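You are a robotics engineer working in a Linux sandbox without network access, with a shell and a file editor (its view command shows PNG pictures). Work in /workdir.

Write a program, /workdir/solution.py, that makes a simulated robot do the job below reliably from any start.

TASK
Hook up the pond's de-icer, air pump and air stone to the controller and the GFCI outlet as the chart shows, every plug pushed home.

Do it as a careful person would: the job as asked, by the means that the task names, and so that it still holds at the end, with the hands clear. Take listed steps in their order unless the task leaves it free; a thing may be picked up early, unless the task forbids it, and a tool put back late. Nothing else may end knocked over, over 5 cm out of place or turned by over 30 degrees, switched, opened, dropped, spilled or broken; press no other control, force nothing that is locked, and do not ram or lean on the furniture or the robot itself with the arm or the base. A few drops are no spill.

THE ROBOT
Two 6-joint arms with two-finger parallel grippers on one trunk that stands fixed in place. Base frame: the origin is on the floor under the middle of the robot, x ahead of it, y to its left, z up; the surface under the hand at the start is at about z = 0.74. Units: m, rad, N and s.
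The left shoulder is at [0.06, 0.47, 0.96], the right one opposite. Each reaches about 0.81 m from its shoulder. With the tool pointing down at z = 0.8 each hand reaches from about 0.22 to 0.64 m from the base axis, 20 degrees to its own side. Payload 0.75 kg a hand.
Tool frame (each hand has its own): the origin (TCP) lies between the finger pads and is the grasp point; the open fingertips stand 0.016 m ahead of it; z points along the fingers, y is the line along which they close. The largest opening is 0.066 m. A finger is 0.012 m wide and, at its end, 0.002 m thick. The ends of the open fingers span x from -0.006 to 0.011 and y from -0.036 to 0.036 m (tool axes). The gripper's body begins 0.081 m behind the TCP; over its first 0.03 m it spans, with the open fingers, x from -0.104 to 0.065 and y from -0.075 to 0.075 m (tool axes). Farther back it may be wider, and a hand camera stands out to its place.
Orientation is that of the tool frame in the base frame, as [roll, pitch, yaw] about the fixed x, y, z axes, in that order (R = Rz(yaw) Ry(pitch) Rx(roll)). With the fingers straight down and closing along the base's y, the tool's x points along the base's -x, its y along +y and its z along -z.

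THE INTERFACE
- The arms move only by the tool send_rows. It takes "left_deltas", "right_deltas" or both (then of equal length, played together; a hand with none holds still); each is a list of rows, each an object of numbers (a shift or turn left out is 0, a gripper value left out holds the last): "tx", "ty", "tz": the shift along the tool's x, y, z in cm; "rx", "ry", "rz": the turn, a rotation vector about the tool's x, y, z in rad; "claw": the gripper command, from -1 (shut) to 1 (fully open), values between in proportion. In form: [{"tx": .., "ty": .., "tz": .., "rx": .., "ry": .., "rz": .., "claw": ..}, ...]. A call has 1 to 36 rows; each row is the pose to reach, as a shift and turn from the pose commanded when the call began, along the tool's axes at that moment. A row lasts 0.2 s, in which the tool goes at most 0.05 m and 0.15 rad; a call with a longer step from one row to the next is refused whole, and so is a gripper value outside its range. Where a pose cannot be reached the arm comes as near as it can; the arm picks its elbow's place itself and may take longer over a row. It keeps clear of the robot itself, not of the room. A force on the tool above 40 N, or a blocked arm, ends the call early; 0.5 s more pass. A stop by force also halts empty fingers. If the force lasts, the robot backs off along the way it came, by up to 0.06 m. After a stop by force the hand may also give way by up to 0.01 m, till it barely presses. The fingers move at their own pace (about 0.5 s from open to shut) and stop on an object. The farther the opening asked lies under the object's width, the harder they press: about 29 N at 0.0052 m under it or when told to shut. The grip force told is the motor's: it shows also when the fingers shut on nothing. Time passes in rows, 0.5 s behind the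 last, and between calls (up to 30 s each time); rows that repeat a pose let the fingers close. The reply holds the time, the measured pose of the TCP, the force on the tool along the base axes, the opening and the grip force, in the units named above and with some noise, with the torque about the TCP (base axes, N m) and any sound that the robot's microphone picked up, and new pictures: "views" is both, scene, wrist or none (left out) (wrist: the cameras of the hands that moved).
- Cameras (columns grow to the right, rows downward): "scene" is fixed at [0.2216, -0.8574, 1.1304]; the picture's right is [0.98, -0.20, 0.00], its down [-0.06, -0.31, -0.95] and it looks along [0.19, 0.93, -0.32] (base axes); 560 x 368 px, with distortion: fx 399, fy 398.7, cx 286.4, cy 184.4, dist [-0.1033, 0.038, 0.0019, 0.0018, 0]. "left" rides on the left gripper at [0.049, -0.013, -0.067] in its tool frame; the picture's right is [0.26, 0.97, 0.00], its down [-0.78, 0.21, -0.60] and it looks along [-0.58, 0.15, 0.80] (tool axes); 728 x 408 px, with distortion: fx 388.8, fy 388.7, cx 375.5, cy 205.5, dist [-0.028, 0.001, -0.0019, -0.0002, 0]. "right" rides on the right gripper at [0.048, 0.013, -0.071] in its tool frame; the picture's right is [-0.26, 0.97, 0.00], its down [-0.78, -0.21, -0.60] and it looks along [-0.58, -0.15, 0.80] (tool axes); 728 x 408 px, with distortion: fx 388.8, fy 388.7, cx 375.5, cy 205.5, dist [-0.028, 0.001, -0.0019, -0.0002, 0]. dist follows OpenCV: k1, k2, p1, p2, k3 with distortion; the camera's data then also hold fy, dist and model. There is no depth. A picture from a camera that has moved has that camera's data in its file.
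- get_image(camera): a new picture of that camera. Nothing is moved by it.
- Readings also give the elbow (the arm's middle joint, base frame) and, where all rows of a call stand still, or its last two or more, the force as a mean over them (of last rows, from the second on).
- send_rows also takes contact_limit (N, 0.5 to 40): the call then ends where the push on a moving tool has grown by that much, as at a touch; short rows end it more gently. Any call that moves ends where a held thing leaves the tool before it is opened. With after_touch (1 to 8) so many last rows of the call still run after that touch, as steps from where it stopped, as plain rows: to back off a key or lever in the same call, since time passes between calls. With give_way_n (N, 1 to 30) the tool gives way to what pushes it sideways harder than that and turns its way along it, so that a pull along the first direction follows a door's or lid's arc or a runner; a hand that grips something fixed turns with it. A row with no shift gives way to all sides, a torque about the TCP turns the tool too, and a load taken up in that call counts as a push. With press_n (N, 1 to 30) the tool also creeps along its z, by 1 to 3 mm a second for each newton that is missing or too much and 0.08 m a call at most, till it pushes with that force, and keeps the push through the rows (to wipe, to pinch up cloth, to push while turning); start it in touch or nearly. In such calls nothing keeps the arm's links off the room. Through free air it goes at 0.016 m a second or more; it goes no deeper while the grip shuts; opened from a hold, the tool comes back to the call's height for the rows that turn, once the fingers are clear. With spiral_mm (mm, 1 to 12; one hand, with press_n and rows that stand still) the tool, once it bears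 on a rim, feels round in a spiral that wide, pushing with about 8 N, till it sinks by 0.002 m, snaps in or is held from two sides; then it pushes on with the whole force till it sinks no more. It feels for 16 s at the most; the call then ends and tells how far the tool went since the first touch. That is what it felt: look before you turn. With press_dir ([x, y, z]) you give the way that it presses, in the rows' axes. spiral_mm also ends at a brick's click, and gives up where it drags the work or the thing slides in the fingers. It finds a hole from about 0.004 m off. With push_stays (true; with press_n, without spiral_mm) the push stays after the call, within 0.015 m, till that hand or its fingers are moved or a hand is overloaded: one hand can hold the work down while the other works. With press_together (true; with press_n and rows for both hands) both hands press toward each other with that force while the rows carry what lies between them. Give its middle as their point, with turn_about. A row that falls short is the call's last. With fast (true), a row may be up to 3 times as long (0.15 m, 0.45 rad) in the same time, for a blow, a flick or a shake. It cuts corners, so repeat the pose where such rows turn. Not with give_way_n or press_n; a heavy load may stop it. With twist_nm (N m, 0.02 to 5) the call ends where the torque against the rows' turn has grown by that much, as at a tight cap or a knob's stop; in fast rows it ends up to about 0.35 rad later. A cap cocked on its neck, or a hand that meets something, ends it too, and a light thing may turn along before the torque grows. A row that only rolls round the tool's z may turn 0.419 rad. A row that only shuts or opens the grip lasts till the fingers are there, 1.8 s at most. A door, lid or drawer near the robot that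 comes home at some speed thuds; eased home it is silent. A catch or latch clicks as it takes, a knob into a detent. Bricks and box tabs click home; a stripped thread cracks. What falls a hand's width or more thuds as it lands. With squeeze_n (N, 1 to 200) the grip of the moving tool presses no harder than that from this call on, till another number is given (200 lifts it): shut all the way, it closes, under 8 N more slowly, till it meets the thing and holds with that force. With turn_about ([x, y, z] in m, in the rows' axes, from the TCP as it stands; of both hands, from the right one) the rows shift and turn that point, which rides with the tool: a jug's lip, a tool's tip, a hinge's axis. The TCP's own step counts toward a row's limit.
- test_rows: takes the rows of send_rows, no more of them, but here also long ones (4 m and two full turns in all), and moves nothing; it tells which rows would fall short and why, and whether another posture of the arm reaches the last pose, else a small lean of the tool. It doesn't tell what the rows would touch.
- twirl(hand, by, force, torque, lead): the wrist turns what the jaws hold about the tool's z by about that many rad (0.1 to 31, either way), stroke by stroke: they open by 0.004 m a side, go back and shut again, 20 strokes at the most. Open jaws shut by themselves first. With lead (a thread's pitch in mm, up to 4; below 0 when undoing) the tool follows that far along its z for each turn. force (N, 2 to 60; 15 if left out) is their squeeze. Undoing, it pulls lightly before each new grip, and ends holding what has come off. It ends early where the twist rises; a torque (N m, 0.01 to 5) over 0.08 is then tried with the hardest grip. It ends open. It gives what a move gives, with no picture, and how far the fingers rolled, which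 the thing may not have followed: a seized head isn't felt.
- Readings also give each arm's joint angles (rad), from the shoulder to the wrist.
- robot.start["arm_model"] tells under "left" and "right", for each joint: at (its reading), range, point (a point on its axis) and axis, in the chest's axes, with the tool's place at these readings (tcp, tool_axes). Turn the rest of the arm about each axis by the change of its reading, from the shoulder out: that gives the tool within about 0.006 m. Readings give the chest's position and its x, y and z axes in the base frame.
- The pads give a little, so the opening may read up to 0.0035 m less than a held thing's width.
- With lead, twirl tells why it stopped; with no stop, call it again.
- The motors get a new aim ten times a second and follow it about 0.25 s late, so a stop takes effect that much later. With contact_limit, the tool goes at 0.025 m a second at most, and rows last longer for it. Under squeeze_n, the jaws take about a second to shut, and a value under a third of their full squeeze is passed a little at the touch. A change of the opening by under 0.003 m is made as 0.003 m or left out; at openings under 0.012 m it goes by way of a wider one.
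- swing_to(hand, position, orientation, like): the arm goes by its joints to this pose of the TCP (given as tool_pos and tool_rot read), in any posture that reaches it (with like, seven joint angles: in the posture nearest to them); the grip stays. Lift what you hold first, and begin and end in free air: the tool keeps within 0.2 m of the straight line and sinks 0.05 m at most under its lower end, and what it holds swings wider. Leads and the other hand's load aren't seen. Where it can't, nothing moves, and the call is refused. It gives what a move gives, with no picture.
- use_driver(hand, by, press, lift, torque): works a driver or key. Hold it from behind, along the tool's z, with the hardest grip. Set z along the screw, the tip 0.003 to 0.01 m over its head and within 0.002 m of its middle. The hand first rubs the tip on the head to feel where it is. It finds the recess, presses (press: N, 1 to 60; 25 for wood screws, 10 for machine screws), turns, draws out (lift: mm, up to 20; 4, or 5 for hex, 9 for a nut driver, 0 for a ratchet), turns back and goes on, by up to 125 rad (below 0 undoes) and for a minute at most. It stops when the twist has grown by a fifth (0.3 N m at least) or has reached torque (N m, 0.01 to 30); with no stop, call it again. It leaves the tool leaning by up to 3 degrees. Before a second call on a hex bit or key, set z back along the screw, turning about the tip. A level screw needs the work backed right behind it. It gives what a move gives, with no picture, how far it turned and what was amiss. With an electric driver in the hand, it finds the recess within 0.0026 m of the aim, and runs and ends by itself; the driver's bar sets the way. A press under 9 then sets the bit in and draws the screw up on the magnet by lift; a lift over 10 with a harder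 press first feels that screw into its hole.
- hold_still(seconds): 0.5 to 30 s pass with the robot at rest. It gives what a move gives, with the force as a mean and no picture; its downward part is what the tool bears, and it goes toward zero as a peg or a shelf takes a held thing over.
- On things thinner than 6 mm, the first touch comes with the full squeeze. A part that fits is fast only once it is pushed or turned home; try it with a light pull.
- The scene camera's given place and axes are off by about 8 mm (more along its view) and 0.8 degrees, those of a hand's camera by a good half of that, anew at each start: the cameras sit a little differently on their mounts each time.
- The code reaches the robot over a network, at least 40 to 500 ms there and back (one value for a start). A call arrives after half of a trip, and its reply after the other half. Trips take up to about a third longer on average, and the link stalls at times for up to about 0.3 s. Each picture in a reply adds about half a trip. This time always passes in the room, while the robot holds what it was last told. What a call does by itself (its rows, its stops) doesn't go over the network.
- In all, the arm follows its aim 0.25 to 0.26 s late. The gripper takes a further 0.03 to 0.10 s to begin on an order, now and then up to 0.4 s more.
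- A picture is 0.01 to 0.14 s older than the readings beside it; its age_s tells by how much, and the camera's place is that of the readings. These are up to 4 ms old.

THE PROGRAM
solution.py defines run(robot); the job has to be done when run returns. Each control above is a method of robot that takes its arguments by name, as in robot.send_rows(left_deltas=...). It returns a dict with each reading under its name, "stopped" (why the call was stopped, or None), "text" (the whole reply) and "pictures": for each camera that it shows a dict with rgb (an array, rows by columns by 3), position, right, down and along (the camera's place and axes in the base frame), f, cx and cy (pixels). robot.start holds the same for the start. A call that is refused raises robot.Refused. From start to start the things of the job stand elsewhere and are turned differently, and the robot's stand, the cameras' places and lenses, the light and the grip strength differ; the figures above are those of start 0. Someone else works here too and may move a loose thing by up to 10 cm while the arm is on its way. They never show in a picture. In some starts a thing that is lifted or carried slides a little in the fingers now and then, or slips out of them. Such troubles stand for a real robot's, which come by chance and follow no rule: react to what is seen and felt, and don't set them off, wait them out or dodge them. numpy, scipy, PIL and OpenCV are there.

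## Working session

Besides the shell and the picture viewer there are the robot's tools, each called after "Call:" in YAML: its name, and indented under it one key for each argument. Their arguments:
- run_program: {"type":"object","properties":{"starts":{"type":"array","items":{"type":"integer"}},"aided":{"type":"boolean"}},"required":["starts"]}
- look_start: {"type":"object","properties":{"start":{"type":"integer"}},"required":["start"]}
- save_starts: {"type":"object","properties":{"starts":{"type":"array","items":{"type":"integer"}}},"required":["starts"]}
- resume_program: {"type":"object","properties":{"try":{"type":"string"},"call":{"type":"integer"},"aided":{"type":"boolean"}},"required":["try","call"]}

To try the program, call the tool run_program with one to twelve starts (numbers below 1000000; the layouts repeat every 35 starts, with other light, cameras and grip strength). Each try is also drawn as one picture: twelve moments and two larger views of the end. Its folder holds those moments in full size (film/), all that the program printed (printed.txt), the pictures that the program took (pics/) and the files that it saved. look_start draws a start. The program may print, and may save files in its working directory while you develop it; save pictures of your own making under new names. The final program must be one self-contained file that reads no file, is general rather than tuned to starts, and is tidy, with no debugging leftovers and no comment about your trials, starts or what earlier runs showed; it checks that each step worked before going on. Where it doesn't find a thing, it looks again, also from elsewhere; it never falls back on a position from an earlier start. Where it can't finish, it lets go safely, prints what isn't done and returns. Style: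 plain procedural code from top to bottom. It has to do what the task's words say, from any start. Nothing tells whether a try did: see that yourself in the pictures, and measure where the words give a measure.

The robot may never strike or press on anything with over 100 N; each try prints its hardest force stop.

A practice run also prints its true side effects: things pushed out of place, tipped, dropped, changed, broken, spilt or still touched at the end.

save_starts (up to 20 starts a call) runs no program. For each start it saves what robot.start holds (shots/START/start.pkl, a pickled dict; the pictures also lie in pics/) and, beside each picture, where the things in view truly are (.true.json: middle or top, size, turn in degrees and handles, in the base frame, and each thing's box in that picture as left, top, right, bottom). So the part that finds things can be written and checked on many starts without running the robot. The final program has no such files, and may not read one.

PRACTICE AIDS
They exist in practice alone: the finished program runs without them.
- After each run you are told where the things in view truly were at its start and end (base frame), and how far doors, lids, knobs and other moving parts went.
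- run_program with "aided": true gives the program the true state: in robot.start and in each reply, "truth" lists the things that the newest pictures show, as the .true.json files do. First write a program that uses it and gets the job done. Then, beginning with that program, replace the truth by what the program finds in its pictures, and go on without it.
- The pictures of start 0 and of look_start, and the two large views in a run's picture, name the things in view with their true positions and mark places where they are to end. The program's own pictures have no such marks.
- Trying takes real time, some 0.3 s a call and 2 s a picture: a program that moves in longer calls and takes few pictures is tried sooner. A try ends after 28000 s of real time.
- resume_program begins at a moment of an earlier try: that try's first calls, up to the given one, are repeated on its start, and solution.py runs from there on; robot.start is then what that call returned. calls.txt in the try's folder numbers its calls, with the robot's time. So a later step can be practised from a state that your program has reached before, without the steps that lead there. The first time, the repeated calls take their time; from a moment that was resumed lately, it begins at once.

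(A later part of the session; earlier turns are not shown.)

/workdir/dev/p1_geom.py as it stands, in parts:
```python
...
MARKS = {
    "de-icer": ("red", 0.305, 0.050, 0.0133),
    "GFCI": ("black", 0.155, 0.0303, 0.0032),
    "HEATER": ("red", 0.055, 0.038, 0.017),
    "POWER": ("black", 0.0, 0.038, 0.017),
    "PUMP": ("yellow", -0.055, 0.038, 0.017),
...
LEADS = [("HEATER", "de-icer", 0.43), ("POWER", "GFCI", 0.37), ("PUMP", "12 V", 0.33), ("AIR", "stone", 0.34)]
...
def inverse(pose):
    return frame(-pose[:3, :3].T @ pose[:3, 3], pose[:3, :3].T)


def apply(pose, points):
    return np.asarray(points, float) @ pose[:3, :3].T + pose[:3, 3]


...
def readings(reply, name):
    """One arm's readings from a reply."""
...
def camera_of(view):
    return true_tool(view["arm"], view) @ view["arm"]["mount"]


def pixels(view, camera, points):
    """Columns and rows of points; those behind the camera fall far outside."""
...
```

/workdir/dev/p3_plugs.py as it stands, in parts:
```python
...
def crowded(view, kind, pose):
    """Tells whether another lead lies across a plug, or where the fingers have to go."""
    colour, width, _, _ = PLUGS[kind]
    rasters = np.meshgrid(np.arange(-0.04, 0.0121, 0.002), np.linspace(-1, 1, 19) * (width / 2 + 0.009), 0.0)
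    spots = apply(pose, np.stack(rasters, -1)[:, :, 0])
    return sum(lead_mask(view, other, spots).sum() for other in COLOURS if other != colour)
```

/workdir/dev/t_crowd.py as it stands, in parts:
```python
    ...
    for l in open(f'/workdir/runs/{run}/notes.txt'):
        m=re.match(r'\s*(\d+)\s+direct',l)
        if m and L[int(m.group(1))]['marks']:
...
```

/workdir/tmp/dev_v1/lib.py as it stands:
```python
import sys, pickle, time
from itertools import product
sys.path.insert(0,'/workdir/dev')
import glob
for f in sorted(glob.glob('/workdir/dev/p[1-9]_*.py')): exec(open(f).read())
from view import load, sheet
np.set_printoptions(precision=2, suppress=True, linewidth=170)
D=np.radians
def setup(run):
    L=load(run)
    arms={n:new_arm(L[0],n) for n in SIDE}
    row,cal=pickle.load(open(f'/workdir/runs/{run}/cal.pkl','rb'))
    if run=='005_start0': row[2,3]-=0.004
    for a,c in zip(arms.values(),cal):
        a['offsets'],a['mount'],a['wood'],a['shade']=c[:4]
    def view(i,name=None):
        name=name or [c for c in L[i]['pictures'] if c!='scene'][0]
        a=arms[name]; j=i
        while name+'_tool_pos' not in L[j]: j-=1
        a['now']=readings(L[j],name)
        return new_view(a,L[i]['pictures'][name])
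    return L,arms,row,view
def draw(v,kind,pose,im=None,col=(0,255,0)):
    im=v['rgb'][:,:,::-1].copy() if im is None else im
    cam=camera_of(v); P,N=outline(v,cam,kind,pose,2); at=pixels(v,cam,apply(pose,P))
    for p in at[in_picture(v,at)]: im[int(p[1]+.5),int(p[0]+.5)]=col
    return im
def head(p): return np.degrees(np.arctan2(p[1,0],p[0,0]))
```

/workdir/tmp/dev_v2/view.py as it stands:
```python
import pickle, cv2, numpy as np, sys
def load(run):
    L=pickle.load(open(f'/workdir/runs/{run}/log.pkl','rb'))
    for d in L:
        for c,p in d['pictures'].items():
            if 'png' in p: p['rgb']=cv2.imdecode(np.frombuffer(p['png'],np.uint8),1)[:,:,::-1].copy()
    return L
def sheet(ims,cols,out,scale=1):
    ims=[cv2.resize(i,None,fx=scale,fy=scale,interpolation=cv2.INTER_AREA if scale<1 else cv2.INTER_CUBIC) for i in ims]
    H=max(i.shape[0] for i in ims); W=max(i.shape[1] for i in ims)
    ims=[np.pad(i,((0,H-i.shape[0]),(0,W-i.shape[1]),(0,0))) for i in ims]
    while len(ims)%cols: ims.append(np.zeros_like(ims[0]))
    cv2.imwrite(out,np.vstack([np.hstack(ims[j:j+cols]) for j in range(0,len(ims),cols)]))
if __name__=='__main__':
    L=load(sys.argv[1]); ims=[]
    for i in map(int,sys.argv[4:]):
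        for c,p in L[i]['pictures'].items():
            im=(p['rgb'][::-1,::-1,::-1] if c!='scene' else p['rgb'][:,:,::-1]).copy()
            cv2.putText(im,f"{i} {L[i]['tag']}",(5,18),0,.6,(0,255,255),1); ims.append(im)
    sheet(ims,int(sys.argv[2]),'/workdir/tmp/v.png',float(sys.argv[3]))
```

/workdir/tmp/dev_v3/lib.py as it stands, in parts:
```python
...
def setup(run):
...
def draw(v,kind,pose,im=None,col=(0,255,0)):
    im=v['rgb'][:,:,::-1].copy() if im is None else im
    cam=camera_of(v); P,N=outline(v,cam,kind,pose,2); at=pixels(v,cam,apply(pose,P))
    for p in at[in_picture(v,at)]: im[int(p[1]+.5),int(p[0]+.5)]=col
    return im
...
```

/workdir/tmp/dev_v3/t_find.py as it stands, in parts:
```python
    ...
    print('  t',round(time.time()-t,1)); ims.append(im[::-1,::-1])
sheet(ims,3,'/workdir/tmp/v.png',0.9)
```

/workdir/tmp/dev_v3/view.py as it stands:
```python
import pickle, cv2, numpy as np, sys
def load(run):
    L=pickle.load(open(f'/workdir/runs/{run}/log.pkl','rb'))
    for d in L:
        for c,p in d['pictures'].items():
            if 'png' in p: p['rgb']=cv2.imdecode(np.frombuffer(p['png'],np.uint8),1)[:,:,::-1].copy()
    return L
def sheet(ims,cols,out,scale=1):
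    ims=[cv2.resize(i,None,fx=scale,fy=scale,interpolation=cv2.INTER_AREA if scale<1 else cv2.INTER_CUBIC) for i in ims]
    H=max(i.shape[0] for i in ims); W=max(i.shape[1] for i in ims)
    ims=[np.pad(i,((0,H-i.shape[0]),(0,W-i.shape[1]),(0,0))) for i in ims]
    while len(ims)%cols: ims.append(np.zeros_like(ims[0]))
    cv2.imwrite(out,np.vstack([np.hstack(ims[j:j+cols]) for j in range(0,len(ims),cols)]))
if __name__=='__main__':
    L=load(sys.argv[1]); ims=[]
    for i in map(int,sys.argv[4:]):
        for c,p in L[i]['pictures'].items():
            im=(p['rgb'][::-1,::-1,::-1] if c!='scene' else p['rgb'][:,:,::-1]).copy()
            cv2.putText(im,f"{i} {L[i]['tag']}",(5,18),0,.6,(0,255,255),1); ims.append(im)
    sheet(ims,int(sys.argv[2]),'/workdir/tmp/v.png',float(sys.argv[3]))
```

```bash
cd /workdir; cat dev/stats.py | head -60; cat > dev/t_desc.py <<'EOF'
import sys,re; sys.path.insert(0,'/workdir/dev')
from lib import *
for s in (0,3,5,8,10):
    run=f'014_start{s}'
    L=load(run)
    lines=open(f'/workdir/runs/{run}/notes.txt').read().split('\n')
    n=0
    for a,b in zip(lines,lines[1:]):
        if 'hover' in a and 'creep' in b and n<5:
            n+=1
            i,j=int(a.split()[0]),int(b.split()[0])
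            name=[k for k in L[j]['args'] if 'deltas' in k][0].split('_')[0]
            out=[]
            for k in range(i+1,j+2):
                R=readings(L[k],name); w=R['read'][:3,2]
                out.append(f"{-R['force']@w:.0f}")
            print(s,name[0],' '.join(out),'|',' '.join(re.findall(r'\((-?[\d.]+),',b)), 'STOP' if L[j+1].get('stopped') else '')
EOF
OMP_NUM_THREADS=1 python3 dev/t_desc.py
```

```text
import sys,re,glob,collections
runs=[r for p in sys.argv[2:] for r in sorted(glob.glob(f'/workdir/runs/{p}_start*'),key=lambda r:int(r.split('start')[1]))]
mode=sys.argv[1]
for r in runs:
    cur=None; out=collections.defaultdict(list); hand=None; aim=None; arm=None
    for l in open(r+'/notes.txt'):
        m=re.match(r'\s*\d+ == (.*) t=',l)
        if m: cur=m.group(1)
        m=re.search(r'direct \S+ (\w+) tilt(\S+) lean(\S+)',l)
        if m: arm=m.group(1)[0]+m.group(2)+'/'+m.group(3); out[cur].append('|'+arm)
        m=re.search(r'in hand \[(.*?)\] tilt(\S+) yaw(\S+)',l)
        if m: hand=m.groups()
        if 'in hand None' in l: out[cur].append('LOST')
        m=re.search(r'drive 2:.* end \((.*?)\)',l)
        if m: out[cur].append(f'({m.group(1)})')
        m=re.search(r'drive .* (\d+):\S+ end .*SNAP',l)
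        if m: out[cur].append('S'+m.group(1))
        elif re.search(r'drive .* 32:\S+ end',l): out[cur].append('NOSNAP32')
    if mode=='forces': print(r.split('/')[-1],' '.join(f"{k}:{'+'.join(x for x in v if x[0] in 'SNL')}/{sum(x[0]=='(' for x in v)}" for k,v in out.items()))
    else: print(r.split('/')[-1],' '.join(out[mode]))
0 r 4 3 4 4 4 5 12 15 9 | -15.2 -10.0 -4.9 -1.6 -0.4 -0.1 
0 r 1 2 2 2 2 2 5 9 13 18 | -12.0 -4.9 -1.4 1.7 1.7 1.8 
0 l 3 2 4 3 3 3 7 12 9 | -16.2 -9.7 -5.2 -0.6 0.2 0.2 
0 l 1 2 2 2 2 2 6 11 13 | -17.5 -10.2 -4.2 -0.8 1.1 1.1 
0 l 2 3 3 4 3 3 5 5 10 7 | -10.0 -4.5 -1.8 1.1 1.2 1.0 
3 r 2 3 2 4 3 5 8 9 8 | -16.3 -10.1 -4.9 -0.8 -0.0 0.1 
3 r 1 1 2 8 16 23 35 10 | -24.9 -17.1 -15.6 -12.5 -11.0 -10.1 STOP
3 r 1 1 2 2 9 14 19 22 22 22 | -11.8 -9.8 -8.3 -6.2 -6.0 -5.4 
3 l 4 3 2 4 4 3 14 19 9 | -15.9 -10.2 -5.5 -0.8 -0.3 -0.1 
3 l 2 2 2 2 3 2 3 10 14 20 | -11.1 -4.5 -1.0 1.6 1.8 1.8 
5 r 4 4 4 3 4 4 10 13 7 | -15.9 -9.8 -5.3 -0.9 0.2 0.3 
5 r 2 1 1 2 2 6 7 12 17 | -15.9 -10.2 -5.1 -3.3 -0.2 0.8 
5 l 3 2 3 4 5 3 10 13 6 | -16.6 -9.9 -4.7 -0.8 0.1 0.5 
5 l 1 2 1 1 2 2 2 8 11 18 | -10.8 -5.2 -1.7 1.1 1.4 1.5 
5 l 4 4 4 6 6 7 9 7 7 | -15.9 -10.1 -7.3 -3.4 -0.8 0.2 
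8 r 3 2 3 3 3 4 4 9 12 10 | -8.6 -5.8 -1.6 0.7 1.2 1.3 
8 r 2 2 2 8 12 18 18 21 27 | -16.5 -13.0 -10.6 -8.3 0.7 0.7 
8 l 3 3 2 2 3 3 9 17 8 | -15.7 -10.6 -5.9 -0.6 0.6 0.8 
8 l 1 2 3 2 3 2 5 9 16 15 | -10.4 -5.8 -0.7 1.9 2.1 2.0 
8 r 3 3 3 3 4 4 5 7 10 10 | -11.1 -5.9 -1.6 0.8 1.6 1.7 
10 l 2 2 2 3 3 2 12 16 11 | -17.0 -10.0 -5.1 -0.5 0.0 0.1 
10 l 3 3 3 3 2 2 7 13 17 | -16.2 -10.3 -6.0 -1.2 1.0 1.2 
10 l -0 -1 -0 -1 -1 1 0 4 | -16.4 -14.6 -12.0 -9.3 -5.6 -2.9 
10 r 1 2 1 2 2 2 6 9 10 | -19.2 -11.5 -6.0 -1.4 0.9 0.9 
10 r 3 3 4 4 4 5 3 5 8 7 | -10.1 -4.7 -2.2 1.6 2.3 2.4 
```

```bash
cd /workdir; ls -t dev/*.py tmp/*.py 2>/dev/null | head -12; tail -45 solution.py | head -60; ls runs | tail -8
```

```text
dev/t_desc.py
dev/t_crowd.py
dev/logger.py
dev/p1_geom.py
dev/p3_plugs.py
dev/p2_move.py
dev/t_reach.py
dev/t_misc.py
dev/trace3.py
dev/e8.py
dev/stats.py
dev/t_drag.py
spy('pick_up', lambda r, *a: r is None and say('  NOT picked'))
spy('plug_on_bench', lambda r, view, kind, pose, *a: (_mark(kind, r[1]), say('  hover', f'{r[0]:.2f}', _p(r[1]), 'moved', (r[1] - pose)[:3, 3] * 1e3)), only_under=['pick_up'])


def _creep_at(r, robot, arm, *a, **k):
    goal, way, point = CUR
    e = (apply(tool_now(arm), point) - apply(goal, point)) * 1e3
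    side = goal[:3, 1]
    STEPS.append(_f([e @ way, e @ side, e @ np.cross(way, side)]))


def _cmd(r, robot, arm, *a, **k):
    LOG[-1].update(aims={arm['name']: arm['aim']})
    if DEPTH and DEPTH[-1] == 'creep': _creep_at(r, robot, arm)


spy('command', _cmd)
spy('creep', lambda r, *a: say('  creep', ' '.join(STEPS[-6:])), lambda robot, arm, goal, way, st, point=(0, 0, 0): (STEPS.clear(), CUR.__setitem__(slice(None), (goal, way, point))))
spy('grip', lambda r, robot, arm, opening, **k: opening == 0 and say('  grip', r))
spy('best_match', lambda r, *a, **k: STEPS.append(f'{r[0]:.2f}' + _f(r[1][[0, 2, 4]] * [1e3, 1e3, 57])), only_under=['plug_in_hand', 'gap_at'])
spy('fit_plug', lambda r, view, kind, *a: (STEPS.append(f'share{r[1]:.2f}'), _mark(kind, r[0])), only_under=['plug_in_hand', 'gap_at'])
spy('plug_in_hand', lambda r, view, kind, hold, *a: say('  in hand', _h(r), ' '.join(STEPS)), lambda *a: STEPS.clear())
spy('gap_at', lambda r, *a: say('  gap', TAG[0], None if r is None else f'{r * 1e3:.1f}', ' '.join(STEPS)), lambda *a: STEPS.clear())
spy('inspect', None, lambda robot, site, socket: TAG.__setitem__(0, socket))
spy('aim_at', lambda r, view, site, socket: say('  aim', (inverse(seat_of(site, socket)) @ r)[1:3, 3] * 1e3), only_under=['plug_in'])
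spy('push', lambda r, robot, arm, pose, seat, force: STEPS.append(f"{force:.0f}:{_rel(arm, *CUR)[0]:.1f}"), only_under=['drive'])
spy('drive', lambda r, robot, arm, seat, hold, *a: STEPS and say('  drive', ' '.join(STEPS), 'end', _f(_rel(arm, seat, hold)), 'F', _f(arm['now']['force']), 'SNAP' if arm['snapped'] else ''),
    lambda robot, arm, seat, hold, *a: (STEPS.clear(), CUR.__setitem__(slice(None), (seat, hold))))
spy('drag_for', lambda r, site, socket, leads, end: say('  DRAG', None if end is None else end * 1e3, {k: len(v) for k, v in leads.items()}, r and (r[0]['name'], r[1][:3, 3] * 1e3, r[2] * 1e3)))
spy('park', lambda r, robot, arm: LOG[-1].setdefault('aims', {}).update({arm['name']: arm['aim']}))
for _n in ('find_plug', 'push_home'): spy(_n, None, lambda robot, site, *a: LOG[-1].update(site=copy.deepcopy({k: site[k] for k in ('loose', 'plugged', 'pushed', 'home')})))
spy('put_down', lambda r, *a: say('  put down'))
_run = run


def run(robot):
    t = time.process_time()
    try:
        _run(Spy(robot))
    except Exception:
        say(traceback.format_exc()); print(traceback.format_exc()[-600:])
    finally:
        say('cpu', round(time.process_time() - t))
        pickle.dump(LOG, open('log.pkl', 'wb'))
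        open('notes.txt', 'w').write('\n'.join(NOTES) + '\n')
014_start3
014_start4
014_start5
014_start6
014_start7
014_start8
014_start9
015_start4
```

```bash
cd /workdir; cat dev/e8.py; cat runs/015_start4/notes.txt | cut -c1-220 | tail -40; tail -30 runs/015_start4/printed.txt | cut -c1-200
```

```text
def go(robot, site):
    socket = "HEATER"
    arm, roll, hold = from_behind(site, socket)
    seat = rolled(seat_of(site, socket), roll)
    def shove(force, sides):
        depth = past(arm, seat, hold)
        pose = seat @ frame((depth + 0.0015, 0, 0)) @ inverse(hold)
        q = joints_for(arm, trimmed(arm, pose))
        moves, lever = jacobian(arm, q), apply(seat, (HALF_BODY, 0, 0)) - pose[:3, 3]
        give = moves.T @ np.r_[seat[:3, 0], np.cross(lever, seat[:3, 0])] / STIFFNESS
        lat = moves[:3].T @ seat[:3, 1:3] / STIFFNESS[:, None]
        start = joints_for(arm, arm["aim"])
        goal = q + force * give + lat @ sides[0]
        count = int(abs(goal - start).max() / 0.02) + 1
        orders = list(np.linspace(start, goal, count + 1)[1:]) + [q + force * give + lat @ s for s in sides]
        command(robot, arm, [tool_at(arm, o) for o in orders + orders[-1:]])
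        say(force, sides[-1], _f(_rel(arm, seat, hold)), 'F', _f(arm['now']['force']), 'SNAP' if arm['snapped'] else '')
    for force in (8, 12, 14, 16, 17):
        for s in [(0, 0), (2, 0), (4, 0), (6, 0), (0, 0), (-2, 0), (-4, 0), (0, 0), (0, 3), (0, 6), (0, -3), (0, -6), (3, 3), (3, -3), (-3, -3), (-3, 3), (0, 0)]:
            shove(force, [np.array(s, float)])
            if arm["snapped"]: return
  33 12 [-3.  3.] (-6.0,-0.8,-3.3) F (-11.5,2.3,4.7) 
  34 12 [0. 0.] (-6.1,-0.5,-3.4) F (-17.8,7.5,5.0) 
  35 14 [0. 0.] (-6.0,-0.5,-3.3) F (-17.3,5.0,4.7) 
  36 14 [2. 0.] (-5.7,-0.7,-3.4) F (-12.9,-4.2,9.7) 
  37 14 [4. 0.] (-5.7,-0.5,-3.5) F (-14.3,-5.1,8.6) 
  38 14 [6. 0.] (-5.8,-0.2,-3.5) F (-19.7,0.3,7.0) 
  39 14 [0. 0.] (-5.9,-0.6,-3.4) F (-18.0,5.0,5.5) 
  40 14 [-2.  0.] (-5.9,-0.7,-3.3) F (-14.1,0.8,5.3) 
  41 14 [-4.  0.] (-5.9,-0.8,-3.3) F (-14.6,3.6,4.5) 
  42 14 [0. 0.] (-5.8,-0.7,-3.4) F (-15.3,-0.5,8.3) 
  43 14 [0. 3.] (-5.9,-0.5,-3.2) F (-16.9,4.6,0.9) 
  44 14 [0. 6.] (-5.8,-0.5,-3.1) F (-15.2,1.7,0.1) 
  45 14 [ 0. -3.] (-5.7,-0.8,-3.4) F (-13.3,-1.9,9.8) 
  46 14 [ 0. -6.] (-5.8,-0.7,-3.5) F (-17.4,3.4,10.0) 
  47 14 [3. 3.] (-5.7,-0.5,-3.3) F (-16.9,-0.4,4.7) 
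  48 14 [ 3. -3.] (-5.6,-0.7,-3.6) F (-12.4,-6.5,11.6) 
  49 14 [-3. -3.] (-5.9,-0.7,-3.4) F (-17.7,7.8,4.9) 
  50 14 [-3.  3.] (-5.9,-0.7,-3.3) F (-17.5,7.2,0.8) 
  51 14 [0. 0.] (-5.7,-0.7,-3.4) F (-12.7,-2.8,5.6) 
  52 16 [0. 0.] (-5.7,-0.5,-3.4) F (-18.2,3.5,4.1) 
  53 16 [2. 0.] (-5.9,-0.7,-3.5) F (-15.1,-4.0,7.7) 
  54 16 [4. 0.] (-6.0,-0.4,-3.5) F (-18.8,-0.1,5.6) 
  55    !! {'stopped': 'stopped in row 3 (left hand): the arm was blocked; the commanded pose is now the measured one'}
  55 16 [6. 0.] (-6.4,-1.2,-3.0) F (-2.3,2.0,3.0) 
  56 16 [0. 0.] (-5.9,-0.3,-3.1) F (-12.7,-6.6,1.0) 
  57 16 [-2.  0.] (-6.0,-0.2,-2.7) F (-18.2,3.8,-1.8) 
  58 16 [-4.  0.] (-6.0,-0.4,-2.6) F (-15.7,1.4,-1.4) 
  59 16 [0. 0.] (-5.8,-0.4,-2.8) F (-15.4,-2.0,0.5) 
  60 16 [0. 3.] (-5.8,-0.3,-2.6) F (-17.2,0.3,-2.2) 
  61 16 [0. 6.] (-5.7,-0.6,-1.9) F (-15.1,-4.4,-3.1) 
  62 16 [ 0. -3.] (-5.6,-0.8,-2.6) F (-16.5,0.6,1.3) 
  63 16 [ 0. -6.] (-5.5,-0.8,-2.9) F (-12.6,-6.2,5.8) 
  64 16 [3. 3.] (-5.3,0.1,-2.4) F (-18.5,0.4,-1.3) 
  65 16 [ 3. -3.] (-5.1,-0.1,-2.7) F (-14.3,-6.6,3.0) 
  66 16 [-3. -3.] (-5.4,-0.2,-2.6) F (-18.4,6.5,0.1) 
  67 16 [-3.  3.] (-5.3,-0.2,-2.2) F (-19.8,5.2,-1.7) 
  68 16 [0. 0.] (-5.1,-0.2,-2.1) F (-14.4,-3.1,0.8) 
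  69 17 [0. 0.] (-5.0,-0.1,-2.1) F (-17.5,0.1,-0.1) 
  70 17 [2. 0.] (-1.7,1.8,-1.9) F (-18.2,-0.2,-0.2) SNAP
  70 cpu 0
```

```bash
cd /workdir; cat > dev/t_loop.py <<'EOF'
import sys,re; sys.path.insert(0,'/workdir/dev')
from lib import *
def looped(site, socket, points):
    x, y, _ = apply(inverse(site["row"]), points).T
    inside = np.zeros(len(points), bool)
    for inner, outer, _ in LEADS:
        low, high = sorted((MARKS[inner][1], MARKS[outer][1]))
        if {inner, outer} <= site["plugged"] and not low <= MARKS[socket][1] <= high:
            inside |= (x > -0.17) & (y > low - 0.012) & (y < high + 0.012)
    return inside
ims=[]
for s in range(12):
    run=f'014_start{s}'
    L,arms,row,view=setup(run)
    lines=open(f'/workdir/runs/{run}/notes.txt').read().split('\n')
    for n,l in enumerate(lines):
        m=re.match(r'\s*(\d+)\s+direct',l)
        if m and L[int(m.group(1))]['marks']:
            i=int(m.group(1)); k,p=L[i]['marks'][0]; v=view(i); socket=L[i]['tag']
            j=max(j for j in range(i+1) if 'site' in L[j]); site=dict(L[j]['site'],row=row)
            c,lp=crowded(v,k,p),looped(site,socket,p[None,:3,3])[0]
            if c>25 or lp:
                rest=[]
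                for x in lines[n+1:]:
                    if 'direct' in x or 'DRAG' in x: break
                    rest+= [w for w in ('NOT','force on','rest','SNAP','None') if w in x]
                print(len(ims),s,i,socket,'crowd',c,'loop',lp,apply(inverse(row),p[:3,3])[:2]*1e3,rest)
                u=pixels(v,camera_of(v),p[:3,3]).astype(int); im=cv2.copyMakeBorder(draw(v,k,p),100,100,100,100,0)
                im=im[u[1]:u[1]+200,u[0]:u[0]+200].copy(); cv2.putText(im,f'{len(ims)} {c} {int(lp)}',(2,14),0,.5,(255,255,255),2); ims.append(im)
sheet(ims,7,'/workdir/tmp/v.png')
EOF
OMP_NUM_THREADS=1 python3 dev/t_loop.py
```

```text
0 0 497 AIR crowd 29 loop False [-269.62  -17.6 ] ['SNAP']
1 1 417 AIR crowd 82 loop False [-294.11   -7.48] ['SNAP']
2 3 103 12 V crowd 162 loop False [ -78.5  -308.63] ['force on', 'None', 'NOT']
3 3 400 stone crowd 57 loop False [-311.23 -340.42] ['SNAP']
4 4 86 12 V crowd 135 loop False [-115.93 -308.27] ['SNAP']
5 4 154 POWER crowd 66 loop False [-196.78   56.48] ['force on', 'SNAP']
6 5 107 12 V crowd 68 loop False [ -83.26 -303.75] ['SNAP']
7 5 275 HEATER crowd 45 loop False [-90.09 -14.06] ['None', 'NOT']
8 5 294 HEATER crowd 59 loop False [-86.81 -28.11] ['SNAP']
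9 6 299 AIR crowd 30 loop True [-144.35 -139.55] ['SNAP']
10 8 87 12 V crowd 153 loop False [-101.62 -293.83] ['SNAP']
11 8 303 AIR crowd 122 loop False [-227.81   14.72] ['None', 'None']
12 8 478 HEATER crowd 39 loop True [-143.06 -207.06] ['rest']
13 8 505 HEATER crowd 30 loop False [-77.57  41.39] ['SNAP']
14 9 375 PUMP crowd 120 loop False [-196.42  -30.83] ['NOT']
15 9 392 PUMP crowd 66 loop False [-198.78  -24.61] ['SNAP']
16 9 456 12 V crowd 64 loop True [-109.86 -313.89] ['SNAP']
17 9 513 HEATER crowd 32 loop True [-164.72  -92.65] ['SNAP']
18 10 173 PUMP crowd 0 loop True [-74.67 -10.58] ['SNAP']
19 10 275 AIR crowd 0 loop True [-112.51  -89.12] ['SNAP']
20 11 552 de-icer crowd 90 loop True [-145.18 -101.45] ['force on', 'force on', 'force on', 'force on', 'rest', 'force on', 'force on']
21 11 596 de-icer crowd 0 loop True [-159.93 -160.2 ] ['SNAP']
```

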